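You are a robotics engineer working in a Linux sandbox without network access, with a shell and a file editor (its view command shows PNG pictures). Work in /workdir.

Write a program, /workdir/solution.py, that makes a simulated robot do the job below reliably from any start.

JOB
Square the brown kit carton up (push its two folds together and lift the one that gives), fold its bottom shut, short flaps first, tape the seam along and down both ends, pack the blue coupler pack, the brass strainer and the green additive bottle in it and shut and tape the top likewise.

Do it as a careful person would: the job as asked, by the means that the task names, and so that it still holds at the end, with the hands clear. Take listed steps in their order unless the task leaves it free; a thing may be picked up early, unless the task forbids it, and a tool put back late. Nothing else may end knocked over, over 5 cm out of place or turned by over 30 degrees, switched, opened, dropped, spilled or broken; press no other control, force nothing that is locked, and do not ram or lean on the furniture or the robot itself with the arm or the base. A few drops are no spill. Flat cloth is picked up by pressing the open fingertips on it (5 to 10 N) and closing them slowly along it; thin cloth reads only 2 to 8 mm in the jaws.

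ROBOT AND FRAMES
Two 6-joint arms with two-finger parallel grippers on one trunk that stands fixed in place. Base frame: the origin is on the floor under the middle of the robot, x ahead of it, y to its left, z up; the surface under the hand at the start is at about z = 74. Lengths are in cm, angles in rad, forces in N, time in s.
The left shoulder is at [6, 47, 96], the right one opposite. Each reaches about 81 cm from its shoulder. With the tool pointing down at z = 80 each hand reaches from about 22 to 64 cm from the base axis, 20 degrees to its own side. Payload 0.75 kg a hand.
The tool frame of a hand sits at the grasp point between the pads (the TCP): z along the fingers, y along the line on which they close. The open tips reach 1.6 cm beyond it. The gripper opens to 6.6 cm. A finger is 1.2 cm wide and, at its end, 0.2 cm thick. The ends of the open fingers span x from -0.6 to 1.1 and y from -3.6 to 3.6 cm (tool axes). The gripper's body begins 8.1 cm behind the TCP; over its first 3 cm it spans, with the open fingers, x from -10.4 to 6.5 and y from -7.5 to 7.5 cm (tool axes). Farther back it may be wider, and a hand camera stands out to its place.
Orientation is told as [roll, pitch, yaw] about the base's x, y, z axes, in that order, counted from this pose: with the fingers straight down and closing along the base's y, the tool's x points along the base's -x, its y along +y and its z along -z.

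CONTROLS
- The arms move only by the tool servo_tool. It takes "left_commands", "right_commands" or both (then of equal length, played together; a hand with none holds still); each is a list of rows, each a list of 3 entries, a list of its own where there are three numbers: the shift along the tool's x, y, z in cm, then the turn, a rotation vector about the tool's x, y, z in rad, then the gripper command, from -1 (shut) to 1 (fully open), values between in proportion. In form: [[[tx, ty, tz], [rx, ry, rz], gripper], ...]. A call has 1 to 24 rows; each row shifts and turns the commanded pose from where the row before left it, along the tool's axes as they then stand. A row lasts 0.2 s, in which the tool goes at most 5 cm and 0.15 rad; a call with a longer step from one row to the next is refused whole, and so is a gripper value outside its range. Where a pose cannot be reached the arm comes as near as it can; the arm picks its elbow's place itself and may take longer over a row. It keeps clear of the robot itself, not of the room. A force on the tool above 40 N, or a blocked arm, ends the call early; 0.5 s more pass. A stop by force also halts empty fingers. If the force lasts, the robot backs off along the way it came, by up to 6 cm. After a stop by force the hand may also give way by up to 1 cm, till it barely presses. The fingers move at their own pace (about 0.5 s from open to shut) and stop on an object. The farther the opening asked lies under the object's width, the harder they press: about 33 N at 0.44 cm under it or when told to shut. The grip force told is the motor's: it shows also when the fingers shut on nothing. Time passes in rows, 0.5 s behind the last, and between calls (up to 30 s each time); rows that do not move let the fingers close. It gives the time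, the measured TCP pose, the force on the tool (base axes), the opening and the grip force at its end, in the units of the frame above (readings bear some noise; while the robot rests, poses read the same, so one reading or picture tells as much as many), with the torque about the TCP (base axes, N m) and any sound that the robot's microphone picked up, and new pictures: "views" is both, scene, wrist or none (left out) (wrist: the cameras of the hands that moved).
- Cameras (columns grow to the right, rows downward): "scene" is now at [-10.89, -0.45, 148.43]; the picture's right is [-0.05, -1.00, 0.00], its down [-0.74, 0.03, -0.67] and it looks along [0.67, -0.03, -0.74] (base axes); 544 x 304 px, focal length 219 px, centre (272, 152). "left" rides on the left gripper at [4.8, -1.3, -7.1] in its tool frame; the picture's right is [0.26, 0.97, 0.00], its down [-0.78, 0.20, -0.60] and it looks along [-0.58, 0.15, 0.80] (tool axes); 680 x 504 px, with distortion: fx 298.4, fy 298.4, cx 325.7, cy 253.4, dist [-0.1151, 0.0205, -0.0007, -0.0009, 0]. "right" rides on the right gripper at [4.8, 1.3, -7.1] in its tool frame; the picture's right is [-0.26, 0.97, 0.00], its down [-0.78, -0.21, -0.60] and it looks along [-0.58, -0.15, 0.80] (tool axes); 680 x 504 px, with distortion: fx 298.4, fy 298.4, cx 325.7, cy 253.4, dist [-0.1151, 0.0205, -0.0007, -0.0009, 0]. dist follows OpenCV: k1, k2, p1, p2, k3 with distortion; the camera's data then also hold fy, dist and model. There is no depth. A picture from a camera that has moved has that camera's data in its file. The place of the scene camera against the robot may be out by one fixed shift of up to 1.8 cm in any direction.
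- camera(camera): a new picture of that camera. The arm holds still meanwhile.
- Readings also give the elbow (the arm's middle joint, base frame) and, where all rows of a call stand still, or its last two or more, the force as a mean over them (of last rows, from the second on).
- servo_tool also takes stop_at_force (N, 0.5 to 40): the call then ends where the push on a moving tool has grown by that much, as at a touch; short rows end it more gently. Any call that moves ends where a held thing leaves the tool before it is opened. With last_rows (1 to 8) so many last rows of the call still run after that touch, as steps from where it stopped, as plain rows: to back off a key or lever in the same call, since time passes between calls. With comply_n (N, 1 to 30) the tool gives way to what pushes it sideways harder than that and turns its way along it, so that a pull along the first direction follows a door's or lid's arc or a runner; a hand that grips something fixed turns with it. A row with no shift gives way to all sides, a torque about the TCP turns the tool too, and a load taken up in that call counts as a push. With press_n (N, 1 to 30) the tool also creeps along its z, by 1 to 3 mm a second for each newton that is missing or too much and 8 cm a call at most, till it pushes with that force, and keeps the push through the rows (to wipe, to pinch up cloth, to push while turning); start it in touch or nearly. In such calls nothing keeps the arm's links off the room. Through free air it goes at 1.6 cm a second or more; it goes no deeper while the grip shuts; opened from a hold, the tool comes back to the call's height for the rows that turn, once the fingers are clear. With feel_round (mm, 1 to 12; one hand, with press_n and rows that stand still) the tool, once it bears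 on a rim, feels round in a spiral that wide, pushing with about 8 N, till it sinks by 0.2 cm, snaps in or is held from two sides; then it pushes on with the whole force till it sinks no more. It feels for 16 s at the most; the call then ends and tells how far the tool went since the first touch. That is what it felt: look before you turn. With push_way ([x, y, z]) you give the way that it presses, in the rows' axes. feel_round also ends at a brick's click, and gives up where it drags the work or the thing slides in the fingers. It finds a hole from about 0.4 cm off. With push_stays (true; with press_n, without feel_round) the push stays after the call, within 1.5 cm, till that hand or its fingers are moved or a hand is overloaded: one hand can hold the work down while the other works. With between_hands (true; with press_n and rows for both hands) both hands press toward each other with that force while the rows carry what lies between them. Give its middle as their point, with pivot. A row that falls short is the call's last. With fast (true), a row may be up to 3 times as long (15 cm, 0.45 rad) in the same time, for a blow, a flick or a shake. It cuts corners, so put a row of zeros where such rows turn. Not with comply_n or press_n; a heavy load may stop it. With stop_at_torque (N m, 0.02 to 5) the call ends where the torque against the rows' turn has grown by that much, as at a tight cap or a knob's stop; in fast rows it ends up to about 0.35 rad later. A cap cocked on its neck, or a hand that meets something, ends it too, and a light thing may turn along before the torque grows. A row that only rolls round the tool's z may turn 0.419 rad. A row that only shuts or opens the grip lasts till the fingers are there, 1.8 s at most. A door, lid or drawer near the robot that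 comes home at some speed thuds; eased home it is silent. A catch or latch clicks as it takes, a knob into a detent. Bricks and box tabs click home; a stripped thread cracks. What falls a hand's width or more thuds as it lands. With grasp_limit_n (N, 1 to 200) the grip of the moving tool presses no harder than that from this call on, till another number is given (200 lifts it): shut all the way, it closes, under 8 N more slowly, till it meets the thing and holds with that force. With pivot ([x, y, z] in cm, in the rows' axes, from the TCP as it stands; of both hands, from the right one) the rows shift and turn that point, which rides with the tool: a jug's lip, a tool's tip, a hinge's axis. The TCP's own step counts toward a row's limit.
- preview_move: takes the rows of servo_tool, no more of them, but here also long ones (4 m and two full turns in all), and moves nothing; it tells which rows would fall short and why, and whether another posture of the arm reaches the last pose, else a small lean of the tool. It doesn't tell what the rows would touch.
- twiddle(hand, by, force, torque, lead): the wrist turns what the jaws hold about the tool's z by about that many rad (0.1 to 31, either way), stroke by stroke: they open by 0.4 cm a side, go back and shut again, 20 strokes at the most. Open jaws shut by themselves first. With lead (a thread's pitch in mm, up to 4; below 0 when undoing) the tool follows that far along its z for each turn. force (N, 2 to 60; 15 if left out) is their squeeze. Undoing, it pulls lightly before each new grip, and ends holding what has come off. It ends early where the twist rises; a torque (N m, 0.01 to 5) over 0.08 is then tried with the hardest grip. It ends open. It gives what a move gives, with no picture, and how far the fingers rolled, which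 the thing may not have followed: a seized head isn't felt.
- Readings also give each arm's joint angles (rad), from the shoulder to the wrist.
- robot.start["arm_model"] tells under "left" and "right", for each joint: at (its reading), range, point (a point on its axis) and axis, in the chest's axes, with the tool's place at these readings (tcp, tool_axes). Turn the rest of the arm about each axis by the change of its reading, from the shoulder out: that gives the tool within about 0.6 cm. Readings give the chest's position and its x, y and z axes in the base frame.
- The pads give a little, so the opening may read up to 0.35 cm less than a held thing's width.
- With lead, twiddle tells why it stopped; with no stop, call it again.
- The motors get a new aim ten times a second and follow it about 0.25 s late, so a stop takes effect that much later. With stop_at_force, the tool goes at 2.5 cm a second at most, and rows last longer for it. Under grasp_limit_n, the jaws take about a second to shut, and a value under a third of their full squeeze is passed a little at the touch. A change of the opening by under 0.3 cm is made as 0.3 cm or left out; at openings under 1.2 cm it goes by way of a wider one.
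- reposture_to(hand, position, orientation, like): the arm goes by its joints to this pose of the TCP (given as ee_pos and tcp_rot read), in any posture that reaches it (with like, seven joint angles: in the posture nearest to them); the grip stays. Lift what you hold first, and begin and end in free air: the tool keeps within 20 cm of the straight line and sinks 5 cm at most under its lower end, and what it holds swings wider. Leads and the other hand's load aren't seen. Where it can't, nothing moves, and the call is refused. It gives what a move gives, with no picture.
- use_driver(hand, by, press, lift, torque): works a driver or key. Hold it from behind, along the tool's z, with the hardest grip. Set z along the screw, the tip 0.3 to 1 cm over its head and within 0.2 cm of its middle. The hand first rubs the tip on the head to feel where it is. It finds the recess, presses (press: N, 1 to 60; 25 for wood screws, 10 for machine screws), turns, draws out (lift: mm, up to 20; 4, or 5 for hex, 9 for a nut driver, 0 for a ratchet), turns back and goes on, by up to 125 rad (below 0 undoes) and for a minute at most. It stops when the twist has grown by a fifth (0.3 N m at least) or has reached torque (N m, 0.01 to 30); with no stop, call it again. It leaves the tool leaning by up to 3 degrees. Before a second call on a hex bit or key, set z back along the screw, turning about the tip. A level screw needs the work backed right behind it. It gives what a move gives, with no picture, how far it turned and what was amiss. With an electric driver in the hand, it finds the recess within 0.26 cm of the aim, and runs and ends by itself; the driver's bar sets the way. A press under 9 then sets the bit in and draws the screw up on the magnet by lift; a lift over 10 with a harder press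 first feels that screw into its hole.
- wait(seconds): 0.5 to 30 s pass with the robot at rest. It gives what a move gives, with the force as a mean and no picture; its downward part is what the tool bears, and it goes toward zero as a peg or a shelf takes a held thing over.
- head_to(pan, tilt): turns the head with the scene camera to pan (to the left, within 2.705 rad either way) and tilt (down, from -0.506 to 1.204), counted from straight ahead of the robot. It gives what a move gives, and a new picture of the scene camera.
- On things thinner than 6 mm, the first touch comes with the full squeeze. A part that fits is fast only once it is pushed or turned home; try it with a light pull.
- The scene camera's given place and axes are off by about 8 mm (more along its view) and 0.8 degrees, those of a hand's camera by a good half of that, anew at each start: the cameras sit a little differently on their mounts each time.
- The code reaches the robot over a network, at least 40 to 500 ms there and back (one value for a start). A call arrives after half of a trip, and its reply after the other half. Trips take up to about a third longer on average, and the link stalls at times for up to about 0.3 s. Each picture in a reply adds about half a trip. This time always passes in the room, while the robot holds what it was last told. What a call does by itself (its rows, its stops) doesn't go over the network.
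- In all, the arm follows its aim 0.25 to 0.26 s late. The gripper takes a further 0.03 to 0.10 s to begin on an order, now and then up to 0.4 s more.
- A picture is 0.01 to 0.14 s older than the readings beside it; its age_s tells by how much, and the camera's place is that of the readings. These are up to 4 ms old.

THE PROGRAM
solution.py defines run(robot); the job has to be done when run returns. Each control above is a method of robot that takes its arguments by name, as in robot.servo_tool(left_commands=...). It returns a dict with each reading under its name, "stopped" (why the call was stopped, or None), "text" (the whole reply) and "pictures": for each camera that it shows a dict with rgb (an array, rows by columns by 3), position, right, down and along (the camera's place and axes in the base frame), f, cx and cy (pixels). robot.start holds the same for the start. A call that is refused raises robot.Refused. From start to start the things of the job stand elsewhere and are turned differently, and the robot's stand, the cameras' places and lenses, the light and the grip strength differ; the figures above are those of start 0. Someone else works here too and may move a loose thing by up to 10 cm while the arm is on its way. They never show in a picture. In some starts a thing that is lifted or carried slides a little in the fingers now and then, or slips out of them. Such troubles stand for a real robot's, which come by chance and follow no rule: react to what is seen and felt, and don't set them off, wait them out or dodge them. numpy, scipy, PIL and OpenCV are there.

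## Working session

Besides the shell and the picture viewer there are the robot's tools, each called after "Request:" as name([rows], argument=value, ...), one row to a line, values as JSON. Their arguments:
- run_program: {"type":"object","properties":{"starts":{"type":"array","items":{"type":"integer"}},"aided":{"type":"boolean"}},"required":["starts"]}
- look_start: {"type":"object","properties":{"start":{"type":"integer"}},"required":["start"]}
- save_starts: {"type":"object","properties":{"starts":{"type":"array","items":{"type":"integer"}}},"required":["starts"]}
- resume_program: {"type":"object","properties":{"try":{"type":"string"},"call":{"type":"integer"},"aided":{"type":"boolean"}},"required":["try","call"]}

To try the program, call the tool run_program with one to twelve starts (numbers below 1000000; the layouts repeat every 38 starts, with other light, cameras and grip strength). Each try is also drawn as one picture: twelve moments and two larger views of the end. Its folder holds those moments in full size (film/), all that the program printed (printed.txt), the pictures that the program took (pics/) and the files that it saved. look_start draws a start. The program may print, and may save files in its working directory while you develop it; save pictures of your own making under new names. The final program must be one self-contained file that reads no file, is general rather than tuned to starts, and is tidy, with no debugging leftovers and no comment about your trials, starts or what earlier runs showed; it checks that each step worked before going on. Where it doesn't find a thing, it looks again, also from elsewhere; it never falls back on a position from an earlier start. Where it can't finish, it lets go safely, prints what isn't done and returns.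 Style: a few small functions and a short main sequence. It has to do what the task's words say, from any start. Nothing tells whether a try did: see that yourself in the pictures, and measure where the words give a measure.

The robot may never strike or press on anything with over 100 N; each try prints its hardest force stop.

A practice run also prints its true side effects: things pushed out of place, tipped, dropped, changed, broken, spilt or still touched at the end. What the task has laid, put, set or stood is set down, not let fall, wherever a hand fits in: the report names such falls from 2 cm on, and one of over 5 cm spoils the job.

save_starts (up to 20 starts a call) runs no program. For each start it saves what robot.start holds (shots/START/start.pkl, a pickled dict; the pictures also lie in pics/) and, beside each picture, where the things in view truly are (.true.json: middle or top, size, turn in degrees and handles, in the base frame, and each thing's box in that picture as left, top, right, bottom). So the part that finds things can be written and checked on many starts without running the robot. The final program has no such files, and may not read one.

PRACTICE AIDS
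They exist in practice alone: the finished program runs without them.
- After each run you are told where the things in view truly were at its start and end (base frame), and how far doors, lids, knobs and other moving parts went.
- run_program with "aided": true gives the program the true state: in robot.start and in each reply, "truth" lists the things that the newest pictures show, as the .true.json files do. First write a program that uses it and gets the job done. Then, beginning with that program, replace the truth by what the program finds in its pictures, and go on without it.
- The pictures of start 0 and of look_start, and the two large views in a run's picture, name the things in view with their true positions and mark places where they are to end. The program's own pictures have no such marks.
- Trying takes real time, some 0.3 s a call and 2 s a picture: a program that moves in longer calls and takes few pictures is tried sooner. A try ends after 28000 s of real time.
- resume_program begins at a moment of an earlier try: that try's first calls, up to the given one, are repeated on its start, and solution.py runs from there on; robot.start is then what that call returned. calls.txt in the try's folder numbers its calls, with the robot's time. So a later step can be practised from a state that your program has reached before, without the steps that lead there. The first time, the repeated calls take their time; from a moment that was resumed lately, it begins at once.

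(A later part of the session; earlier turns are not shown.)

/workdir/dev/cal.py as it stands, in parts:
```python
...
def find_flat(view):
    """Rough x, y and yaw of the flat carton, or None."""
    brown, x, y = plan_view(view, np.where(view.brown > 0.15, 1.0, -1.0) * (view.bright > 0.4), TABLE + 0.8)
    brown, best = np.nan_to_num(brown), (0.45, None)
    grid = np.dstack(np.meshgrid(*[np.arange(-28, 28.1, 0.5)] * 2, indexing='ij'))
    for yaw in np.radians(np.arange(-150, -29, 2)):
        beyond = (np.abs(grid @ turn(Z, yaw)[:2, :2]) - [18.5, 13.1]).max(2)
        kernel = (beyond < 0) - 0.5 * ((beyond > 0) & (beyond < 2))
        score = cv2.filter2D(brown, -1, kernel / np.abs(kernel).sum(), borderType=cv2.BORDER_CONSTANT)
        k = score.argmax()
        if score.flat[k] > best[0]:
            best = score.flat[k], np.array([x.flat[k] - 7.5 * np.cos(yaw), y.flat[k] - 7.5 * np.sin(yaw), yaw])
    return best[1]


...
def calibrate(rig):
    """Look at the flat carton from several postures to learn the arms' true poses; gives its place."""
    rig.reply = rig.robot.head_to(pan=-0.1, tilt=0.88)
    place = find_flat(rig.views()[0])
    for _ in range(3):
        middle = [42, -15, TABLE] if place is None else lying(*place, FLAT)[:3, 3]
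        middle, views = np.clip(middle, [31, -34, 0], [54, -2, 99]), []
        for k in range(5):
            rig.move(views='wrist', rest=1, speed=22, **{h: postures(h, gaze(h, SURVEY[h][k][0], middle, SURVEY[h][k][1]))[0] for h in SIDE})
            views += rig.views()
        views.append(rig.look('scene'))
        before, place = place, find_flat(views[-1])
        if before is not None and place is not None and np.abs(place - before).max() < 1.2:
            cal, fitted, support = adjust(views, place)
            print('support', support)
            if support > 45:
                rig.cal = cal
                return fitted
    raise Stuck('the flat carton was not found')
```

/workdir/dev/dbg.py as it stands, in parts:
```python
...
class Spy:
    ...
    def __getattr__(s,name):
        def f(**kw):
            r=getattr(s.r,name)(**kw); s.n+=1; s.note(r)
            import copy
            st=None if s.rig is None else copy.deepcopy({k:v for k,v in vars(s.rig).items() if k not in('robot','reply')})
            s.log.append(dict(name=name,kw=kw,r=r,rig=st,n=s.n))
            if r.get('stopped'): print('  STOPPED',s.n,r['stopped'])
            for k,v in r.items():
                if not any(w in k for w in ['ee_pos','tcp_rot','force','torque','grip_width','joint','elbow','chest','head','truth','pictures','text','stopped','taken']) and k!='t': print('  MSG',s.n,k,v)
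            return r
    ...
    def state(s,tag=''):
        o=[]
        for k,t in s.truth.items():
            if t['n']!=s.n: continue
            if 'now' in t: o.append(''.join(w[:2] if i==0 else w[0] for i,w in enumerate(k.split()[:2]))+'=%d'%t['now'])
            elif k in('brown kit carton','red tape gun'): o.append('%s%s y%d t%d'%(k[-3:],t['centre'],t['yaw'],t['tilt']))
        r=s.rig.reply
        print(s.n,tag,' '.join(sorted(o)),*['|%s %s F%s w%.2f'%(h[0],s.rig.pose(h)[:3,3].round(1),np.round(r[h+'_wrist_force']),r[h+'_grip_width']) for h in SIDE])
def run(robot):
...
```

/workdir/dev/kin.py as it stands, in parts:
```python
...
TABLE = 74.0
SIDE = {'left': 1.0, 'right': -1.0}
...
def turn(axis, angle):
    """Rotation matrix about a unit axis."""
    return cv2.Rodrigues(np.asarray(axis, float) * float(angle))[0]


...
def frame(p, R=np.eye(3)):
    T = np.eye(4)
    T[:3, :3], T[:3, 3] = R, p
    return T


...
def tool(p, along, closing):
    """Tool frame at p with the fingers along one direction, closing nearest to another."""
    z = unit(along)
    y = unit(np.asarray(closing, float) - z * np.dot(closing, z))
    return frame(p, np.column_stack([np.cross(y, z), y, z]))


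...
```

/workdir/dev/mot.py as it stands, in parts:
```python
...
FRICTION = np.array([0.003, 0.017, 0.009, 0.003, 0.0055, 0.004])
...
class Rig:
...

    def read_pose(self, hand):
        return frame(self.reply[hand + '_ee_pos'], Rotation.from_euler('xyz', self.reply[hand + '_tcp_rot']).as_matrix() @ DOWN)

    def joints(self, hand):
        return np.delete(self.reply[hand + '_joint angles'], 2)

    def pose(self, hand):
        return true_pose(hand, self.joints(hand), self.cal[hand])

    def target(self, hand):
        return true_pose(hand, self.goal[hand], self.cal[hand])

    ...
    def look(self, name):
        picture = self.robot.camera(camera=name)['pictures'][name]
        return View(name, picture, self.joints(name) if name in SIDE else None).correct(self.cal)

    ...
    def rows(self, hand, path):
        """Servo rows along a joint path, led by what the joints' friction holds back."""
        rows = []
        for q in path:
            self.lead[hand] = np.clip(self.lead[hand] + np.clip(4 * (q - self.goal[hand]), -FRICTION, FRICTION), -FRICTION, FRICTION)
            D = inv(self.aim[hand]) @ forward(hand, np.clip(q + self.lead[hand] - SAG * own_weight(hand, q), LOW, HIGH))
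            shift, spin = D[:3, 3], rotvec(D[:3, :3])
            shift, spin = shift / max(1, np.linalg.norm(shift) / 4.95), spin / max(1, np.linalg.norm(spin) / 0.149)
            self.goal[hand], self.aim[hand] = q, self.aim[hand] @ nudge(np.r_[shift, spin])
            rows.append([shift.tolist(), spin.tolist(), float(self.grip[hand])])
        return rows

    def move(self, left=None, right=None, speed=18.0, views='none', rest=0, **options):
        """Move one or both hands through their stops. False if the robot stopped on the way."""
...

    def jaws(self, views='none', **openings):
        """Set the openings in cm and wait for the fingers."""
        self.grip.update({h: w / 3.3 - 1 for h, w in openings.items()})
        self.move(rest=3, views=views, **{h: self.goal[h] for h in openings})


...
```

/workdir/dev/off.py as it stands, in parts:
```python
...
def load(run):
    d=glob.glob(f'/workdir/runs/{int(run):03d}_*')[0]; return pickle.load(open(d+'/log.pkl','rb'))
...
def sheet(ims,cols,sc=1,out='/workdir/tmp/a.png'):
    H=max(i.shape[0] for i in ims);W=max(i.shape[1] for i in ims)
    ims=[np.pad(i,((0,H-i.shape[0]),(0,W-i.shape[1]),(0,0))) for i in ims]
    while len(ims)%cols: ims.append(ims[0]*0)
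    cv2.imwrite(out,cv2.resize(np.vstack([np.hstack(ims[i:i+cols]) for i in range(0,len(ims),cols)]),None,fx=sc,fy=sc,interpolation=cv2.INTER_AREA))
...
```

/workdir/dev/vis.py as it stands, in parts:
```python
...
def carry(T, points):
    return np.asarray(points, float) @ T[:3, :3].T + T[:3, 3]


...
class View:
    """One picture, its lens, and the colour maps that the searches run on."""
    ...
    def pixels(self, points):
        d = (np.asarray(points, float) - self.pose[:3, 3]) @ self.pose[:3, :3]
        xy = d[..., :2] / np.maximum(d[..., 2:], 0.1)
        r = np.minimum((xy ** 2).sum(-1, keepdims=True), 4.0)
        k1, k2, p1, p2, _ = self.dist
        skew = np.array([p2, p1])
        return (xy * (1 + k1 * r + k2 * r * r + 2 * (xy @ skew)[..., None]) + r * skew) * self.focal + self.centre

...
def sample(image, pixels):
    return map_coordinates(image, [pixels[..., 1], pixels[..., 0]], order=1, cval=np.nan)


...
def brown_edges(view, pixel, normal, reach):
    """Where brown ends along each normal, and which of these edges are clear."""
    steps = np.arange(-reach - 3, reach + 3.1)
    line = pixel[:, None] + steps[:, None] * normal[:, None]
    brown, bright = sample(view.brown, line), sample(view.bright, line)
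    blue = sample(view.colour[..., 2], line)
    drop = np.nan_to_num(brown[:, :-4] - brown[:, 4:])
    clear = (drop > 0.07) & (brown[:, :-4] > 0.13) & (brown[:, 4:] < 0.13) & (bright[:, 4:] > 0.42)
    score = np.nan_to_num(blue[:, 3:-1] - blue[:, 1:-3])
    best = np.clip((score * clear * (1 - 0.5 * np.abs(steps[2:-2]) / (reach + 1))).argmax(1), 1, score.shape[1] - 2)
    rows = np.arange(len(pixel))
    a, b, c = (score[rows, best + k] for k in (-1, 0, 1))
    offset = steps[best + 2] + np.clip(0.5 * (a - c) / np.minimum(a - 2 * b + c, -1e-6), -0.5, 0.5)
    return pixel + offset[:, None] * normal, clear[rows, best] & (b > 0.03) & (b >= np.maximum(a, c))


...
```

```bash
cd /workdir && cat > tmp/t.py <<'E'
exec(open('dev/off.py').read())
for s in range(38):
    r=pickle.load(open(f'shots/{s}/start.pkl','rb')); v=View('scene',r['pictures']['scene'],None)
    t=[t for t in json.load(open(f'shots/{s}/pics/000_scene.true.json'))['things'] if t['name'].endswith('inside')][0]
    a=np.radians(t['yaw']); p=np.array([*t['top'][:2],74.8])+turn(Z,a)@[7.5,5,0]
    P=v.pixels(p+np.random.uniform(-8,8,(100,3))*[1,1,0]); Q=v.pixels([42,32,74]+np.random.uniform(-8,8,(100,3))*[1,1,0])
    print(s,np.array([np.nanmedian(sample(m,k)) for k in (P,Q) for m in (v.brown,v.bright)]),end='; ')
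E
python3 tmp/t.py
```

```text
0 [0.16 0.88 0.   0.96]; 1 [0.2  0.88 0.01 0.98]; 2 [0.17 0.87 0.   0.96]; 3 [0.17 0.91 0.01 0.96]; 4 [0.18 0.84 0.   0.91]; 5 [0.17 0.87 0.   0.97]; 6 [0.19 0.83 0.01 0.96]; 7 [0.18 0.76 0.01 0.88]; 8 [0.18 0.88 0.01 0.98]; 9 [0.16 0.79 0.   0.84]; 10 [0.19 0.84 0.01 0.93]; 11 [0.16 0.92 0.   1.01]; 12 [0.15 0.88 0.   0.94]; 13 [0.14 0.89 0.   0.93]; 14 [0.15 0.89 0.   0.93]; 15 [0.18 0.89 0.01 0.97]; 16 [0.16 0.85 0.   0.86]; 17 [0.19 0.87 0.01 0.91]; 18 [0.2  0.83 0.01 0.92]; 19 [0.19 0.8  0.01 0.9 ]; 20 [0.18 0.87 0.01 0.95]; 21 [0.17 0.86 0.   0.96]; 22 [0.19 0.85 0.01 0.97]; 23 [0.19 0.87 0.   0.98]; 24 [0.16 0.85 0.   0.96]; 25 [0.18 0.86 0.01 0.99]; 26 [0.17 0.85 0.01 0.94]; 27 [0.16 0.89 0.01 0.94]; 28 [0.15 0.89 0.   0.96]; 29 [0.18 0.82 0.01 0.92]; 30 [0.16 0.85 0.   0.96]; 31 [0.18 0.88 0.   0.98]; 32 [0.17 0.87 0.   0.94]; 33 [0.17 0.87 0.01 0.94]; 34 [0.18 0.85 0.01 0.94]; 35 [0.16 0.89 0.   0.95]; 36 [0.18 0.74 0.01 0.88]; 37 [0.19 0.85 0.01 0.94]; 
```

```bash
cd /workdir && python3 - <<'E'
s=open('dev/cal.py').read()
s=s.replace("view.brown > 0.15","view.brown > 0.09").replace("    rig.reply = rig.robot.head_to","    rig.anchor()\n    rig.reply = rig.robot.head_to")
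open('dev/cal.py','w').write(s)
s=open('dev/vis.py').read()
s=s.replace("(drop > 0.07) & (brown[:, :-4] > 0.13) & (brown[:, 4:] < 0.13)","(drop > 0.055) & (brown[:, :-4] > 0.09) & (brown[:, 4:] < 0.11)")
open('dev/vis.py','w').write(s)
s=open('dev/mot.py').read()
s=s.replace('''    def read_pose(''','''    def anchor(self):
        """Command the present poses outright, so that the commanded poses are known."""
        for hand in SIDE:
            self.aim[hand], self.goal[hand], self.lead[hand] = self.read_pose(hand), self.joints(hand), np.zeros(6)
            self.reply = self.robot.reposture_to(hand=hand, position=self.reply[hand + '_ee_pos'],
                                                 orientation=self.reply[hand + '_tcp_rot'], like=self.reply[hand + '_joint angles'])

    def read_pose(''')
open('dev/mot.py','w').write(s)
E
./mk e3
```

```text
(no output)
```

Request:
run_program(starts=[19], aided=true)

```text
start 19: the program ran to its end; ended at 58 s after 21 calls; force stops 0; side effects: none; picture: runs/008_start19/film.png
truly, at the start (base frame, cm): brown kit carton middle [40.0, -7.5, 74.2], turned -90.0 degrees; blue coupler pack middle [53.9, 27.3, 75.7], turned -37.0 degrees; brown kit carton inside top [35.0, -7.5, 81.8], turned -90.0 degrees; brass strainer middle [57.4, 8.2, 75.2], turned 121.0 degrees; green additive bottle middle [30.4, 18.5, 77.9], turned 127.0 degrees; brown kit carton left bottom flap middle [31.0, -4.0, 74.8], turned to 0.0 degrees (shut 90.0, open 0.0); brown kit carton front bottom flap middle [30.6, -7.5, 74.2], turned to 0.0 degrees (shut 90.0, open 0.0); brown kit carton back bottom flap middle [30.6, -22.5, 75.1], turned to 0.0 degrees (shut 90.0, open 0.0); brown kit carton left wall middle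 [40.0, -4.0, 74.8], turned to 2.0 degrees (shut 90.0, open 0.0); brown kit carton back wall middle [40.0, -22.5, 75.1], turned to 178.0 degrees (shut 90.0, open 0.0); brown kit carton left top flap middle [49.0, -4.0, 74.8], turned to 0.0 degrees (shut 90.0, open 0.0); brown kit carton front top flap middle [49.4, -7.5, 74.2], turned to 0.0 degrees (shut 90.0, open 0.0); brown kit carton back top flap middle [49.4, -22.5, 75.1], turned to 0.0 degrees (shut 90.0, open 0.0)
truly, at the end (base frame, cm): brown kit carton middle [40.0, -7.0, 74.2], turned -90.0 degrees; blue coupler pack middle [53.9, 27.3, 75.7], turned -37.0 degrees; brown kit carton inside top [35.0, -7.0, 81.8], turned -90.0 degrees; brass strainer middle [57.4, 8.2, 75.2], turned 121.0 degrees; green additive bottle middle [30.4, 18.5, 77.9], turned 127.0 degrees; brown kit carton left wall middle [40.0, -3.4, 74.8], turned to 2.0 degrees (shut 90.0, open 0.0); brown kit carton left top flap middle [49.0, -3.4, 74.8], turned to 0.0 degrees (shut 90.0, open 0.0); brown kit carton left bottom flap middle [31.0, -3.5, 74.8], turned to 0.0 degrees (shut 90.0, open 0.0); brown kit carton front top flap middle [49.4, -6.9, 74.2], turned to 0.0 degrees (shut 90.0, open 0.0); brown kit carton front bottom flap middle [30.6, -7.0, 74.2], turned to 0.0 degrees (shut 90.0, open 0.0); brown kit carton back wall middle [40.0, -21.9, 75.1], turned to 178.0 degrees (shut 90.0, open 0.0); brown kit carton back bottom flap middle [30.6, -22.0, 75.1], turned to 0.0 degrees (shut 90.0, open 0.0); brown kit carton back top flap middle [49.4, -21.9, 75.1], turned to 0.0 degrees (shut 90.0, open 0.0); red tape gun middle [41.4, -48.8, 76.9], turned 5.0 degrees; leaflet middle [77.9, -15.0, 87.3], turned -90.0 degrees
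truly, parts that move: brown kit carton left bottom flap turns from 90 (shut) to 0 (open) degrees: 0 at the start, 0 to 0 on the way, 0 at the end; brown kit carton front bottom flap turns from 90 (shut) to 0 (open) degrees: 0 at the start, 0 to 0 on the way, 0 at the end; brown kit carton back bottom flap turns from 90 (shut) to 0 (open) degrees: 0 at the start, 0 to 0 on the way, 0 at the end; brown kit carton left wall turns from 90 (shut) to 0 (open) degrees: 2 at the start, 2 to 2 on the way, 2 at the end; brown kit carton back wall turns from 90 (shut) to 0 (open) degrees: 178 at the start, 178 to 178 on the way, 178 at the end; brown kit carton left top flap turns from 90 (shut) to 0 (open) degrees: 0 at the start, 0 to 0 on the way, 0 at the end; brown kit carton front top flap turns from 90 (shut) to 0 (open) degrees: 0 at the start, 0 to 0 on the way, 0 at the end; brown kit carton back top flap turns from 90 (shut) to 0 (open) degrees: 0 at the start, 0 to 0 on the way, 0 at the end
97, -0.3 ,  0.14,  5.25, -0.58, -2.02, -0.04])), 'right': (array([-0.07,  0.12, -0.29]), array([-0.16, -0.09,  0.06, -0.24, -0.39,  0.38,  1.1 , -2.19,  2.34,  0.03]))}
11  bab=0 bat=0 baw=178 frt=0 gun[41.4, -48.8, 76.9] y5 t0 leb=0 let=0 lew=2 rib=0 rit=0 riw=2 ton[40.0, -7.5, 74.2] y-90 t0 |l [42.3  6.6 89.1] F[-3.  3.  2.] w6.60 |r [ 41.3 -36.2  87.8] F[ 4.  1. -1.] w6.60
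12 down bab=0 bat=0 baw=178 frb=0 frt=0 gun[41.4, -48.8, 76.9] y5 t0 leb=0 let=0 lew=2 rib=0 riw=2 ton[40.0, -7.5, 74.2] y-90 t0 |l [40.5  6.2 76. ] F[-3.  3.  4.] w6.60 |r [ 40.5 -35.8  75.8] F[-3. -2.  4.] w6.58
[40.46  6.19 75.65] [ 40.62 -35.75  75.86]
13 push bab=0 bat=0 baw=178 frb=0 frt=0 gun[41.4, -48.8, 76.9] y5 t0 leb=0 let=0 lew=2 rib=0 riw=2 ton[40.0, -7.4, 74.2] y-90 t0 |l [40.8  5.3 76. ] F[-3. 10.  8.] w6.60 |r [ 40.8 -34.1  75.8] F[-3. -1.  2.] w6.60
14 25.0 bab=0 bat=0 baw=178 frt=0 gun[41.4, -48.8, 76.9] y5 t0 leb=0 let=0 lew=2 rib=0 rit=0 riw=2 ton[40.0, -7.0, 74.2] y-90 t0 |l [40.8  5.1 76. ] F[-4.  8.  8.] w6.60 |r [ 40.5 -33.6  77.7] F[ 4.  1. -2.] w6.60
15 24 bab=0 bat=0 baw=178 frb=0 frt=0 leb=0 let=0 lew=2 rib=0 rit=0 riw=2 ton[40.0, -7.0, 74.2] y-90 t0 |l [40.9  5.1 76.1] F[-2.  6.  6.] w6.60 |r [ 40.5 -32.8  80.1] F[ 2.  0. -3.] w6.60
16 21.5 bab=0 bat=0 baw=178 frb=0 frt=0 gun[41.4, -48.8, 76.9] y5 t0 leb=0 let=0 lew=2 rit=0 riw=2 ton[40.0, -7.0, 74.2] y-90 t0 |l [40.9  5.1 76.1] F[-3.  6.  6.] w6.60 |r [ 40.3 -30.5  83. ] F[ 1.  1. -3.] w6.60
17 17.5 bab=0 bat=0 baw=178 frb=0 frt=0 gun[41.4, -48.8, 76.9] y5 t0 leb=0 let=0 lew=2 rit=0 riw=2 ton[40.0, -7.0, 74.2] y-90 t0 |l [40.9  5.1 76. ] F[-3.  6.  7.] w6.60 |r [ 40.7 -26.5  86.2] F[-1. -0. -2.] w6.60
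18 13.5 bab=0 bat=0 baw=178 frb=0 frt=0 gun[41.4, -48.8, 76.9] y5 t0 leb=0 let=0 lew=2 rit=0 riw=2 ton[40.0, -7.0, 74.2] y-90 t0 |l [40.8  5.1 76. ] F[-2.  7.  6.] w6.60 |r [ 40.7 -22.5  87.7] F[-0. -1. -2.] w6.60
19 11.4 bab=0 bat=0 baw=178 frb=0 frt=0 gun[41.4, -48.8, 76.9] y5 t0 leb=0 let=0 lew=2 ton[40.0, -7.0, 74.2] y-90 t0 |l [40.8  5.1 76. ] F[-4.  6.  7.] w6.60 |r [ 40.7 -20.4  87.5] F[-3. -2.  1.] w6.60
20 rel bab=0 bat=0 baw=178 frb=0 frt=0 gun[41.4, -48.8, 76.9] y5 t0 leb=0 let=0 lew=2 ton[40.0, -7.0, 74.2] y-90 t0 |l [40.9  5.  76.1] F[-3.  8.  9.] w6.60 |r [ 40.5 -29.   89.6] F[ 4.  1. -2.] w6.60
21 wait bab=0 bat=0 baw=178 frb=0 frt=0 gun[41.4, -48.8, 76.9] y5 t0 leb=0 let=0 lew=2 ton[40.0, -7.0, 74.2] y-90 t0 |l [40.9  5.  76.1] F[-3.  8. 11.] w6.60 |r [ 40.4 -29.   89.6] F[ 2.  1. -1.] w6.60
```

```bash
cd /workdir && cat > dev/see.py <<'E'
# usage: see.py run cols scale call:cam ...   (cam l/r/s; call alone = all cams); scene cropped+enlarged
exec(open('/workdir/dev/off.py').read())
L=load(sys.argv[1]); ims=[]
for a in sys.argv[4:]:
    n,_,c=a.partition(':')
    for e in L:
        if n=='' or e.get('n')==int(n):
            for k,p in e['r'].get('pictures',{}).items():
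                if c and k[0] not in c: continue
                im=p['rgb'][:,:,::-1].copy()
                if k=='scene':
                    v=View(k,p,None); u=v.pixels([42,float(os.environ.get('CY',-12)),86]); w=p['f']*float(os.environ.get('W',1.1))
                    im=cv2.resize(cv2.getRectSubPix(im,(int(w),int(w*504/680)),tuple(u)),(680,504),interpolation=cv2.INTER_CUBIC)
                elif p['down'][2]>0: im=im[::-1,::-1].copy()
                cv2.putText(im,f"{e.get('n')}{k[0]}",(3,24),0,.9,(0,255,255),2); ims.append(im)
sheet(ims,int(sys.argv[2]),float(sys.argv[3]))
E
python3 dev/see.py 8 3 .7 12 14
```

```text
(no output)
```

View /workdir/tmp/a.png

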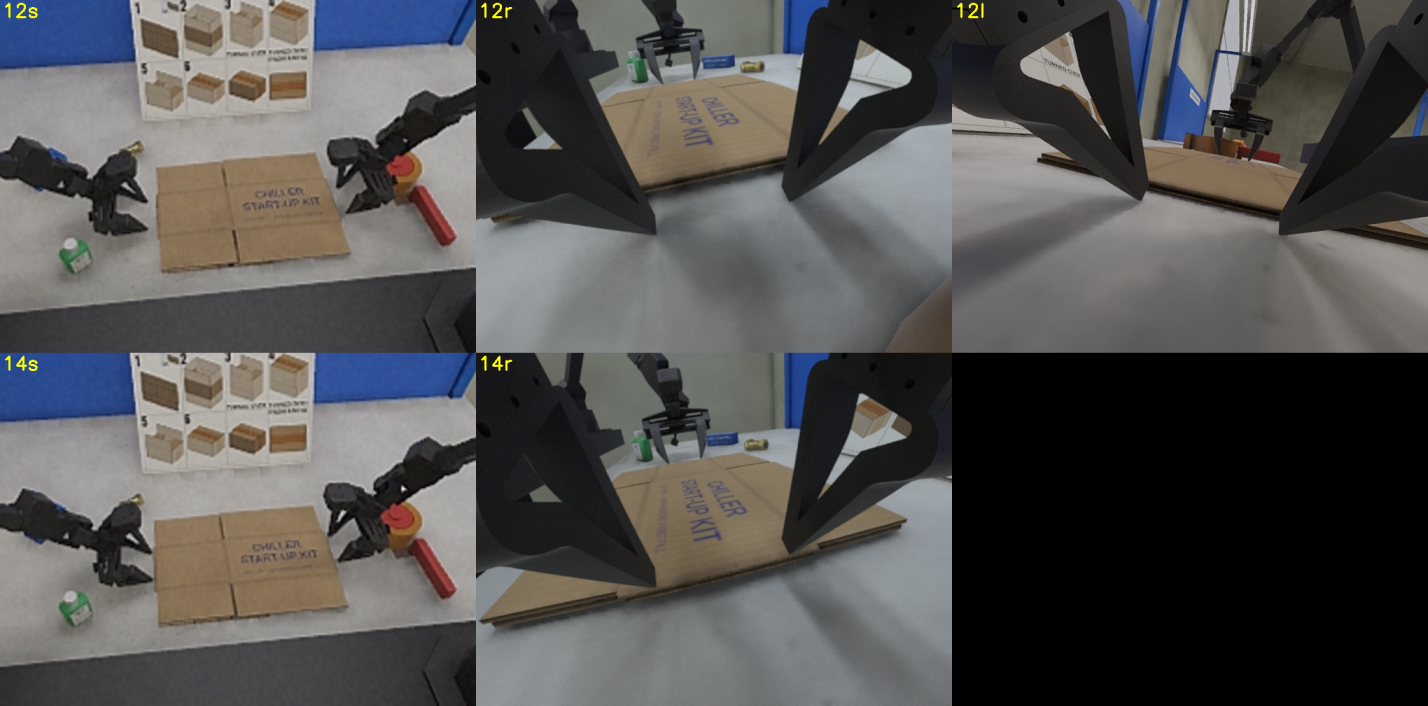

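```bash
cd /workdir && cat > dev/e3.py <<'E'
def tip(F,p,lean,side):
    z=np.array([side*np.sin(lean),0,-np.cos(lean)])
    return F@tool(np.array(p)-1.6*z,z,side*Y)
def main(rig,spy):
    place=rig.place
    F=frame([*place[:2],TABLE],turn(Z,place[2])); d=np.radians
    L=lambda u,z,l=45:tip(F,[u,0,z+.6*np.sin(d(l))],d(l),1); R=lambda u,z,l:tip(F,[u+.6*np.cos(d(l)),0,z+.6*np.sin(d(l))],d(l),-1)
    for u in [25,24.5,24,23.5]:
        rig.move(right=R(u,.15,20),speed=4,rest=2); spy.state(u)
    for u,z,l in [(23.3,1,22),(23.0,2,25),(22.3,4.5,35),(20,7.5,45),(16,10.5,45),(12,12,45),(10.2,12,45)]:
        rig.move(right=R(u,z,l),speed=6,views='both' if z in(2,7.5) or u<12 else 'none'); spy.state(u)
    rig.move(right=R(20,14,45),speed=6,views='both'); spy.state('rel')
    rig.reply=spy.wait(seconds=10); spy.state('wait')
E
sed -i "s/elif k in('brown kit carton','red tape gun')/elif k=='brown kit carton' or (k=='red tape gun' and t['tilt']+abs(t['yaw']-5)>0)/; s/if 'now' in t: o.append/if 'now' in t and (abs(t['now'])<1 or k=='back wall'): continue\n            if 'now' in t: o.append/" dev/dbg.py
./mk -r 8 12 e3
```

```text
resume runs/008_start19 12
```

Request:
resume_program(try="008_start19", call=12, aided=true)

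```text
start 19: the program ran to its end; ended at 65 s after 13 calls; force stops 0; side effects: none; picture: runs/009_start19/film.png
truly, at the start (base frame, cm): brown kit carton middle [40.0, -7.5, 74.2], turned -90.0 degrees; blue coupler pack middle [53.9, 27.3, 75.7], turned -37.0 degrees; brown kit carton inside top [35.0, -7.5, 81.8], turned -90.0 degrees; brass strainer middle [57.4, 8.2, 75.2], turned 121.0 degrees; green additive bottle middle [30.4, 18.5, 77.9], turned 127.0 degrees; brown kit carton left bottom flap middle [31.0, -4.0, 74.8], turned to 0.0 degrees (shut 90.0, open 0.0); brown kit carton front bottom flap middle [30.6, -7.5, 74.2], turned to 0.0 degrees (shut 90.0, open 0.0); brown kit carton back bottom flap middle [30.6, -22.5, 75.1], turned to 0.0 degrees (shut 90.0, open 0.0); brown kit carton left wall middle [40.0, -4.0, 74.8], turned to 2.0 degrees (shut 90.0, open 0.0); brown kit carton back wall middle [40.0, -22.5, 75.1], turned to 178.0 degrees (shut 90.0, open 0.0); brown kit carton left top flap middle [49.0, -4.0, 74.8], turned to 0.0 degrees (shut 90.0, open 0.0); brown kit carton front top flap middle [49.4, -7.5, 74.2], turned to 0.0 degrees (shut 90.0, open 0.0); brown kit carton back top flap middle [49.4, -22.5, 75.1], turned to 0.0 degrees (shut 90.0, open 0.0)
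truly, at the end (base frame, cm): brown kit carton middle [43.4, -3.1, 74.2], turned -88.0 degrees; blue coupler pack middle [53.9, 27.3, 75.7], turned -37.0 degrees; brown kit carton inside top [38.4, -3.3, 81.9], turned -88.0 degrees; brass strainer middle [58.0, 8.7, 75.2], turned 115.0 degrees; green additive bottle middle [30.4, 18.5, 77.9], turned 127.0 degrees; brown kit carton left wall middle [43.2, 0.4, 74.8], turned to 2.0 degrees (shut 90.0, open 0.0); brown kit carton left top flap middle [52.2, 0.7, 74.8], turned to 0.3 degrees (shut 90.0, open 0.0); brown kit carton left bottom flap middle [34.2, 0.0, 74.8], turned to 0.3 degrees (shut 90.0, open 0.0); brown kit carton front top flap middle [52.7, -2.8, 74.2], turned to -0.0 degrees (shut 90.0, open 0.0); brown kit carton front bottom flap middle [34.0, -3.5, 74.2], turned to -0.0 degrees (shut 90.0, open 0.0); brown kit carton back wall middle [44.0, -18.1, 75.1], turned to 178.0 degrees (shut 90.0, open 0.0); brown kit carton back bottom flap middle [34.6, -18.5, 75.1], turned to 0.3 degrees (shut 90.0, open 0.0); brown kit carton right top flap middle [53.1, -21.3, 74.4], turned to 0.1 degrees (shut 90.0, open 0.0); brown kit carton back top flap middle [53.3, -17.7, 75.1], turned to 0.3 degrees (shut 90.0, open 0.0); red tape gun middle [41.4, -48.8, 76.9], turned 5.0 degrees; leaflet middle [77.9, -15.0, 87.3], turned -90.0 degrees
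truly, parts that move: brown kit carton left bottom flap turns from 90 (shut) to 0 (open) degrees: 0 at the start, 0 to 0.3 on the way, 0.3 at the end; brown kit carton front bottom flap turns from 90 (shut) to 0 (open) degrees: 0 at the start, 0 to 0 on the way, -0 at the end; brown kit carton back bottom flap turns from 90 (shut) to 0 (open) degrees: 0 at the start, 0 to 0.3 on the way, 0.3 at the end; brown kit carton left wall turns from 90 (shut) to 0 (open) degrees: 2 at the start, 2 to 2 on the way, 2 at the end; brown kit carton back wall turns from 90 (shut) to 0 (open) degrees: 178 at the start, 178 to 178 on the way, 178 at the end; brown kit carton left top flap turns from 90 (shut) to 0 (open) degrees: 0 at the start, 0 to 0.3 on the way, 0.3 at the end; brown kit carton front top flap turns from 90 (shut) to 0 (open) degrees: 0 at the start, 0 to 0 on the way, -0 at the end; brown kit carton back top flap turns from 90 (shut) to 0 (open) degrees: 0 at the start, 0 to 0.3 on the way, 0.3 at the end
13 25 lew=2 riw=2 ton[40.0, -7.0, 74.2] y-90 t0 |l [40.6  6.1 76. ] F[-4.  5.  6.] w6.60 |r [ 40.8 -33.7  75.8] F[-3. -2.  4.] w6.60
14 24.5 lew=2 riw=2 ton[40.0, -6.3, 74.2] y-90 t0 |l [40.6  6.1 76. ] F[-3.  5.  5.] w6.60 |r [ 40.8 -33.1  75.8] F[-3. -2.  2.] w6.60
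15 24 lew=2 riw=2 ton[40.0, -5.9, 74.2] y-90 t0 |l [40.6  6.1 76. ] F[-3.  4.  4.] w6.60 |r [ 40.8 -32.6  75.8] F[-3. -1.  1.] w6.60
16 23.5 lew=2 riw=2 ton[40.0, -5.8, 74.2] y-90 t0 |l [40.6  6.  76. ] F[-4.  7.  6.] w6.60 |r [ 40.8 -32.5  75.8] F[-3. -6.  1.] w6.60
17 23.3 lew=2 riw=2 ton[40.0, -5.8, 74.3] y-90 t1 |l [40.6  6.  76. ] F[-5.  7.  8.] w6.60 |r [ 40.7 -32.5  76.1] F[ 4. -5. -4.] w6.58
18 23.0 lew=2 riw=2 ton[40.0, -5.9, 74.7] y-90 t3 |l [40.6  6.  76. ] F[-5.  9.  9.] w6.60 |r [ 40.7 -32.5  77.5] F[ 3. -7. -3.] w6.60
19 22.3 lew=2 riw=2 ton[40.0, -5.8, 75.5] y-90 t7 |l [40.6  6.  76.1] F[-7. 10. 10.] w6.60 |r [ 40.8 -32.4  79.9] F[  3. -13.  -1.] w6.60
20 20 lew=2 riw=2 ton[40.4, -5.2, 76.5] y-90 t12 |l [41.1  6.6 76. ] F[-8. 21. 19.] w6.60 |r [ 41.2 -31.6  82.8] F[  3. -32.   4.] w6.60
  STOPPED 21 stopped in row 5 (right hand): the arm was blocked (hand on something outside); the commanded pose is now the measured one
  MSG 21 stops so far 1
21 16 lew=2 riw=2 ton[41.7, -4.4, 77.4] y-88 t17 |l [41.8  7.1 76. ] F[1. 1. 0.] w6.60 |r [ 43.2 -30.4  86.3] F[1. 1. 0.] w6.60
  STOPPED 22 stopped in row 9 (right hand): the arm was blocked (hand on something outside); the commanded pose is now the measured one
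  MSG 22 stops so far 2
22 12 lew=2 riw=2 ton[42.8, -3.1, 78.0] y-87 t20 |l [42.8  8.2 76. ] F[-1.  1.  1.] w6.60 |r [ 44.6 -29.   88.3] F[ 2.  1. -2.] w6.60
  STOPPED 23 stopped in row 8 (right hand): the arm was blocked (hand on something outside); the commanded pose is now the measured one
  MSG 23 stops so far 3
23 10.2 lew=2 riw=2 ton[43.5, -2.3, 78.1] y-87 t21 |l [43.5  9.  76.1] F[-0.  2.  2.] w6.60 |r [ 45.4 -28.1  88.6] F[2. 2. 0.] w6.60
  MSG 24 stops so far 3
24 rel lew=2 ton[43.4, -3.1, 74.2] y-88 t0 |l [43.5  9.  76.2] F[-0.  0.  0.] w6.60 |r [ 40.6 -29.   90.4] F[ 4.  1. -2.] w6.60
  MSG 25 stops so far 3
25 wait lew=2 ton[43.4, -3.1, 74.2] y-88 t0 |l [43.3  8.9 76.1] F[0. 0. 0.] w6.60 |r [ 40.4 -29.1  90.4] F[ 3.  1. -1.] w6.60
```

```bash
cd /workdir && python3 dev/see.py 9 2 1.1 18:r 20 24:s
```

```text
(no output)
```

View /workdir/tmp/a.png

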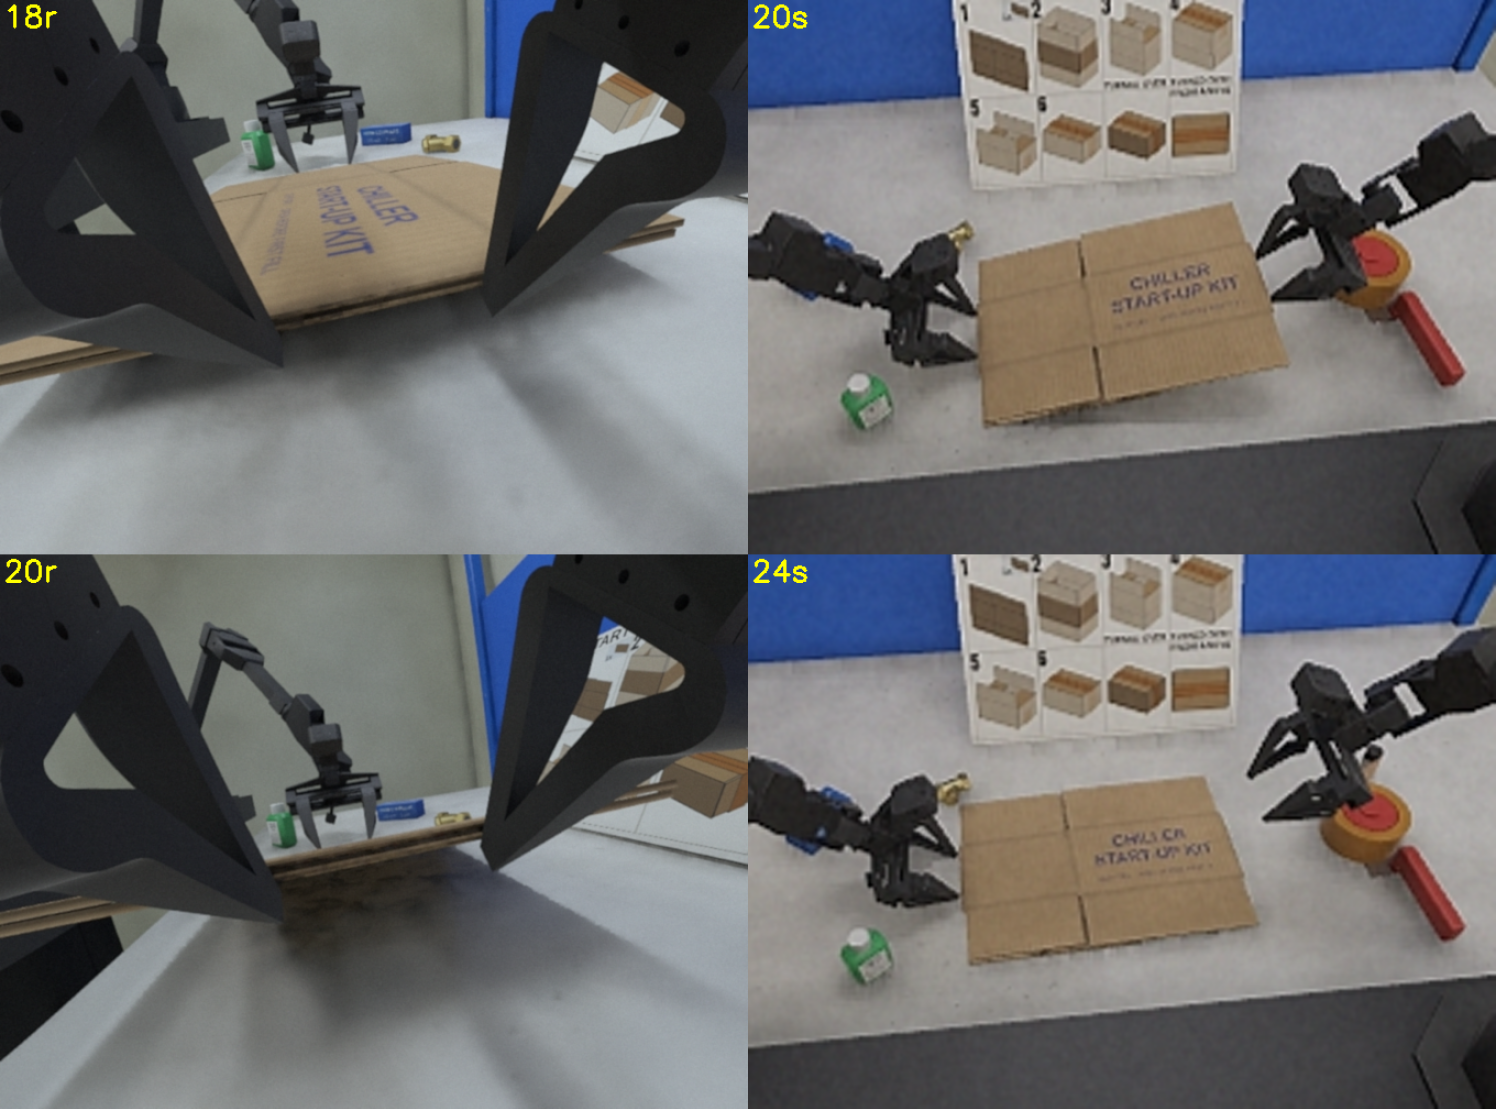

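```bash
cd /workdir && python3 - <<'E'
s=open('dev/mot.py').read()
s=s.replace('''    def jaws(''','''    def trim(self, *hands, within=0.15, views='none'):
        """Work off what friction and load have left of the last move."""
        for _ in range(3):
            off = [h for h in hands if np.linalg.norm((self.pose(h) - self.target(h))[:3, 3]) > within]
            if not off:
                break
            for h in off:
                error = self.goal[h] - self.joints(h)
                pull = np.where(error * self.lead[h] < 0, np.sign(error) * FRICTION * 0.8, self.lead[h] + error)
                self.lead[h] = np.where(np.abs(error) > 0.0015, pull, self.lead[h])
            self.move(rest=1, **{h: self.goal[h] for h in off})

    def relax(self, *hands):
        """Stop pressing: aim at where the hands are."""
        for h in hands:
            self.goal[h], self.lead[h] = self.joints(h), np.zeros(6)

    def jaws(''')
s=s.replace("""            self.lead[hand] = np.clip(self.lead[hand] + np.clip(4 * (q - self.goal[hand]), -FRICTION, FRICTION), -FRICTION, FRICTION)
""","""            step = q - self.goal[hand]
            most = np.minimum(10 * np.abs(step), 1.3 * FRICTION)
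            self.lead[hand] = self.lead[hand] + np.clip(np.sign(step) * FRICTION - self.lead[hand], -most, most)
""")
open('dev/mot.py','w').write(s)
s=open('dev/dbg.py').read()
s=s.replace("'taken']","'taken','stops so far']")
s=s.replace("s.rig.pose(h)[:3,3].round(1),np","s.rig.pose(h)[:3,3].round(1),(s.rig.pose(h)-s.rig.target(h))[:3,3].round(1),np").replace("|%s %s F","|%s %s e%s F")
open('dev/dbg.py','w').write(s)
E
cat > dev/e3.py <<'E'
def corner(F,u,z,lean,side):
    a=np.radians(lean)
    return F@tool([u,0,z],[side*np.sin(a),0,-np.cos(a)],side*Y)@frame([0.3,0,-1.6])
def main(rig,spy):
    place=rig.place
    F=frame([*place[:2],TABLE],turn(Z,place[2]))
    L=lambda u,z,l=15:corner(F,u,z,l,1); R=lambda u,z,l=20:corner(F,u,z,l,-1)
    at=lambda h:carry(inv(F)@rig.pose(h),[-.3,0,1.6])
    rig.grip.update(left=.2,right=.2)
    rig.move(left=[L(-11.8,2),L(-11.8,0)],right=[R(27,2),R(27,0.1)],speed=8,rest=1); spy.state('down'); print(at('left'),at('right'))
    z0=at('right')[2]-.41; rig.relax('left','right')
    rig.move(left=rig.goal['left'],right=R(27,z0+.9),speed=2); rig.trim('right',within=.1); spy.state('up')
    for u in [25.2,24.6,24,23.4,22.8,22.2]:
        rig.move(right=R(u,z0+.9+(25.2-u)*.15),speed=4,rest=2,views='wrist' if u==24 else 'none'); spy.state(u); print(at('left'),at('right'))
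        if spy.truth['left wall']['now']>4: break
    else:
        for z in [2,3,4]:
            rig.move(right=R(u,z0+z),speed=4,rest=2); spy.state(z)
    rig.look('left')
    if spy.truth['left wall']['now']<4: return
    for a,l in [(30,30),(45,40),(60,45),(75,45),(90,45)]:
        rig.move(right=R(10.2+14.3*np.cos(np.radians(a)),.36+14.3*np.sin(np.radians(a)),l),left=L(-11.8,1.2*np.sin(np.radians(l))+.1,l),speed=6,views='both' if a in(45,90) else 'none'); spy.state(a)
    rig.move(right=R(20,14,45),speed=6,views='both'); spy.state('rel')
    rig.reply=spy.wait(seconds=10); spy.state('wait')
E
./mk -r 8 11 e3
```

```text
resume runs/008_start19 11
```

Request:
resume_program(try="008_start19", call=11, aided=true)

```text
start 19: the program ran to its end; ended at 49 s after 12 calls; force stops 0; side effects: kit carton left is still touched; picture: runs/010_start19/film.png
truly, at the start (base frame, cm): brown kit carton middle [40.0, -7.5, 74.2], turned -90.0 degrees; blue coupler pack middle [53.9, 27.3, 75.7], turned -37.0 degrees; brown kit carton inside top [35.0, -7.5, 81.8], turned -90.0 degrees; brass strainer middle [57.4, 8.2, 75.2], turned 121.0 degrees; green additive bottle middle [30.4, 18.5, 77.9], turned 127.0 degrees; brown kit carton left bottom flap middle [31.0, -4.0, 74.8], turned to 0.0 degrees (shut 90.0, open 0.0); brown kit carton front bottom flap middle [30.6, -7.5, 74.2], turned to 0.0 degrees (shut 90.0, open 0.0); brown kit carton back bottom flap middle [30.6, -22.5, 75.1], turned to 0.0 degrees (shut 90.0, open 0.0); brown kit carton left wall middle [40.0, -4.0, 74.8], turned to 2.0 degrees (shut 90.0, open 0.0); brown kit carton back wall middle [40.0, -22.5, 75.1], turned to 178.0 degrees (shut 90.0, open 0.0);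 brown kit carton left top flap middle [49.0, -4.0, 74.8], turned to 0.0 degrees (shut 90.0, open 0.0); brown kit carton front top flap middle [49.4, -7.5, 74.2], turned to 0.0 degrees (shut 90.0, open 0.0); brown kit carton back top flap middle [49.4, -22.5, 75.1], turned to 0.0 degrees (shut 90.0, open 0.0)
truly, at the end (base frame, cm): brown kit carton middle [40.2, -6.5, 74.2], turned -88.0 degrees; blue coupler pack middle [53.9, 27.3, 75.7], turned -37.0 degrees; brown kit carton inside top [35.2, -6.7, 81.9], turned -88.0 degrees; brass strainer middle [57.4, 8.2, 75.2], turned 121.0 degrees; green additive bottle middle [30.4, 18.5, 77.9], turned 127.0 degrees; brown kit carton right wall middle [40.9, -25.0, 74.4], turned to 2.0 degrees (shut 90.0, open 0.0); brown kit carton left wall middle [40.0, -3.0, 74.8], turned to 2.0 degrees (shut 90.0, open 0.0); brown kit carton back wall middle [40.7, -21.5, 75.1], turned to 178.0 degrees (shut 90.0, open 0.0); brown kit carton right bottom flap middle [31.9, -25.3, 74.4], turned to -0.0 degrees (shut 90.0, open 0.0); brown kit carton left top flap middle [49.0, -2.7, 74.8], turned to 0.0 degrees (shut 90.0, open 0.0); brown kit carton right top flap middle [49.9, -24.7, 74.4], turned to -0.0 degrees (shut 90.0, open 0.0); brown kit carton left bottom flap middle [31.1, -3.4, 74.8], turned to 0.0 degrees (shut 90.0, open 0.0); brown kit carton back bottom flap middle [31.4, -21.9, 75.1], turned to 0.0 degrees (shut 90.0, open 0.0); brown kit carton back top flap middle [50.1, -21.1, 75.1], turned to 0.0 degrees (shut 90.0, open 0.0); brown kit carton front top flap middle [49.6, -6.2, 74.2], turned to 0.0 degrees (shut 90.0, open 0.0); brown kit carton front bottom flap middle [30.8, -6.9, 74.2], turned to 0.0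 degrees (shut 90.0, open 0.0)
truly, parts that move: brown kit carton left bottom flap turns from 90 (shut) to 0 (open) degrees: 0 at the start, 0 to 0 on the way, 0 at the end; brown kit carton front bottom flap turns from 90 (shut) to 0 (open) degrees: 0 at the start, 0 to 0 on the way, 0 at the end; brown kit carton back bottom flap turns from 90 (shut) to 0 (open) degrees: 0 at the start, 0 to 0 on the way, 0 at the end; brown kit carton left wall turns from 90 (shut) to 0 (open) degrees: 2 at the start, 2 to 2.1 on the way, 2 at the end; brown kit carton back wall turns from 90 (shut) to 0 (open) degrees: 178 at the start, 177.9 to 178 on the way, 178 at the end; brown kit carton left top flap turns from 90 (shut) to 0 (open) degrees: 0 at the start, 0 to 0 on the way, 0 at the end; brown kit carton front top flap turns from 90 (shut) to 0 (open) degrees: 0 at the start, 0 to 0 on the way, 0 at the end; brown kit carton back top flap turns from 90 (shut) to 0 (open) degrees: 0 at the start, 0 to 0 on the way, 0 at the end
12 down lew=2 ton[40.0, -7.5, 74.2] y-90 t0 |l [40.5  4.9 76. ] e[ 0.  -0.1  0.5] F[-5.  7.  6.] w4.04 |r [ 40.6 -35.3  75.8] e[ 0.  -0.1  0.3] F[-13.  -7.  18.] w3.98
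[-11.67   0.02   0.51] [27.08  0.01  0.38]
13 up lew=2 ton[40.0, -7.5, 74.2] y-90 t0 |l [40.5  4.9 76. ] e[0. 0. 0.] F[-2.  2.  4.] w4.06 |r [ 40.5 -35.3  76.3] e[-0.1 -0.   0. ] F[ 3. -0. -2.] w4.00
14 25.2 lew=2 ton[40.0, -6.8, 74.2] y-90 t0 |l [40.5  4.9 76. ] e[0. 0. 0.] F[ 0. -2. -1.] w4.00 |r [ 40.7 -33.4  76.3] e[0.1 0.  0.1] F[-2. -2.  2.] w4.00
[-11.67   0.02   0.51] [25.16  0.13  0.93]
15 24.6 lew=2 ton[40.0, -6.5, 74.2] y-90 t0 |l [40.6  5.  76. ] e[ 0.1  0.1 -0. ] F[ 1.  1. -0.] w4.00 |r [ 40.7 -33.2  76.4] e[ 0.1 -0.3 -0. ] F[-2. -3.  0.] w4.00
[-11.76   0.12   0.5 ] [24.91  0.14  0.96]
16 24 lew=2 riw=2 ton[40.0, -6.2, 74.2] y-90 t0 |l [40.8  5.2 76. ] e[ 0.3  0.3 -0. ] F[1. 3. 1.] w4.00 |r [ 40.9 -32.9  76.5] e[ 0.3 -0.6 -0. ] F[-4. -6.  1.] w4.00
[-11.96   0.37   0.49] [24.62  0.34  1.05]
17 23.4 lew=2 riw=2 ton[40.3, -6.0, 74.2] y-90 t0 |l [41.1  5.4 76. ] e[ 0.6  0.5 -0. ] F[1. 7. 4.] w3.99 |r [ 41.  -32.7  76.5] e[ 0.4 -1.  -0.1] F[ -4. -10.   1.] w4.00
[-12.19   0.61   0.48] [24.41  0.39  1.08]
18 22.8 lew=2 riw=2 ton[40.5, -5.6, 74.2] y-90 t0 |l [41.4  5.7 76. ] e[0.9 0.8 0.1] F[ 2. 10.  6.] w4.00 |r [ 41.  -32.3  76.5] e[ 0.4 -1.2 -0.1] F[ -2. -13.   1.] w4.00
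[-12.45   0.95   0.58] [24.05  0.39  1.09]
19 22.2 lew=2 riw=2 ton[40.7, -5.4, 74.2] y-90 t0 |l [41.6  6.  76. ] e[ 1.1  1.1 -0. ] F[ 2. 12.  8.] w4.00 |r [ 41.1 -32.1  76.5] e[ 0.5 -1.6 -0.3] F[ -4. -17.   1.] w4.00
[-12.76   1.11   0.5 ] [23.84  0.47  1.05]
20 2 lew=2 riw=2 ton[40.2, -6.5, 74.2] y-88 t0 |l [40.6  5.  76. ] e[0.1 0.1 0. ] F[ 1. -1.  0.] w4.00 |r [ 40.5 -30.5  77.1] e[-0.1 -0.1 -0.3] F[-1.  1. -2.] w4.00
21 3 lew=2 riw=2 ton[40.2, -6.5, 74.2] y-88 t0 |l [40.6  5.  76. ] e[0.1 0.1 0. ] F[2. 0. 0.] w4.00 |r [ 40.7 -30.4  78.5] e[0.1 0.1 0.1] F[ 0.  0. -2.] w4.00
22 4 lew=2 riw=2 ton[40.2, -6.5, 74.2] y-88 t0 |l [40.6  5.  76. ] e[0.1 0.1 0. ] F[ 0. -0. -0.] w4.00 |r [ 40.7 -30.4  79.4] e[0.1 0.1 0.1] F[-0. -0. -3.] w4.00
```

```bash
cd /workdir && cat > dev/e3.py <<'E'
def corner(F,p,lean,side):
    a=np.radians(lean)
    return F@tool(p,[side*np.sin(a),0,-np.cos(a)],side*Y)@frame([0.3,0,-1.6])
def main(rig,spy):
    rig.grip.update(left=.4,right=.4)
    def FF():
        t=spy.truth['brown kit carton']; return frame([t['centre'][0]+.5,t['centre'][1],TABLE],turn(Z,np.radians(t['yaw'])))
    at=lambda h:carry(inv(F)@rig.pose(h),[-.3,0,1.6])
    for ll,lz,rl,rz in [(8,.3,20,.7),(0,.25,0,.3),(15,.5,20,.85),(8,.3,20,1.0),(25,.75,20,.7)]:
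        F=FF(); want={'left':np.array([-11.6,0,lz]),'right':np.array([26.6,0,rz])}; lean={'left':ll,'right':rl}
        off={h:np.zeros(3) for h in SIDE}
        T=lambda h,d=0:corner(F,want[h]+off[h]+d*Z,lean[h],SIDE[h])
        rig.move(speed=8,**{h:[T(h,2),T(h)] for h in SIDE}); rig.trim('left','right',within=.12)
        print('VARIANT',ll,lz,rl,rz)
        for k in range(9):
            for h in SIDE:
                off[h][1:]+=np.clip((want[h]-at(h))[1:]*[1,.5],-.5,.5); off[h][0]+=SIDE[h]*(1.0 if k==0 else .4)
            ok=rig.move(speed=3,rest=2,**{h:T(h) for h in SIDE})
            f=[F[:3,:3].T@rig.reply[h+'_wrist_force'] for h in SIDE]; a=spy.truth['left wall']['now']
            if k%2==0 or not ok or a>2.3: print(spy.n,a,spy.truth['brown kit carton']['tilt'],at('left'),at('right'),*np.round(f))
            if a>4: return
            if not ok or abs(f[1][0])>30 or at('right')[0]-at('left')[0]<36: break
        rig.relax('left','right')
        rig.move(speed=5,**{h:frame(-SIDE[h]*1.5*F[:3,0])@rig.pose(h) for h in SIDE})
E
./mk -r 8 11 e3
```

```text
resume runs/008_start19 11
```

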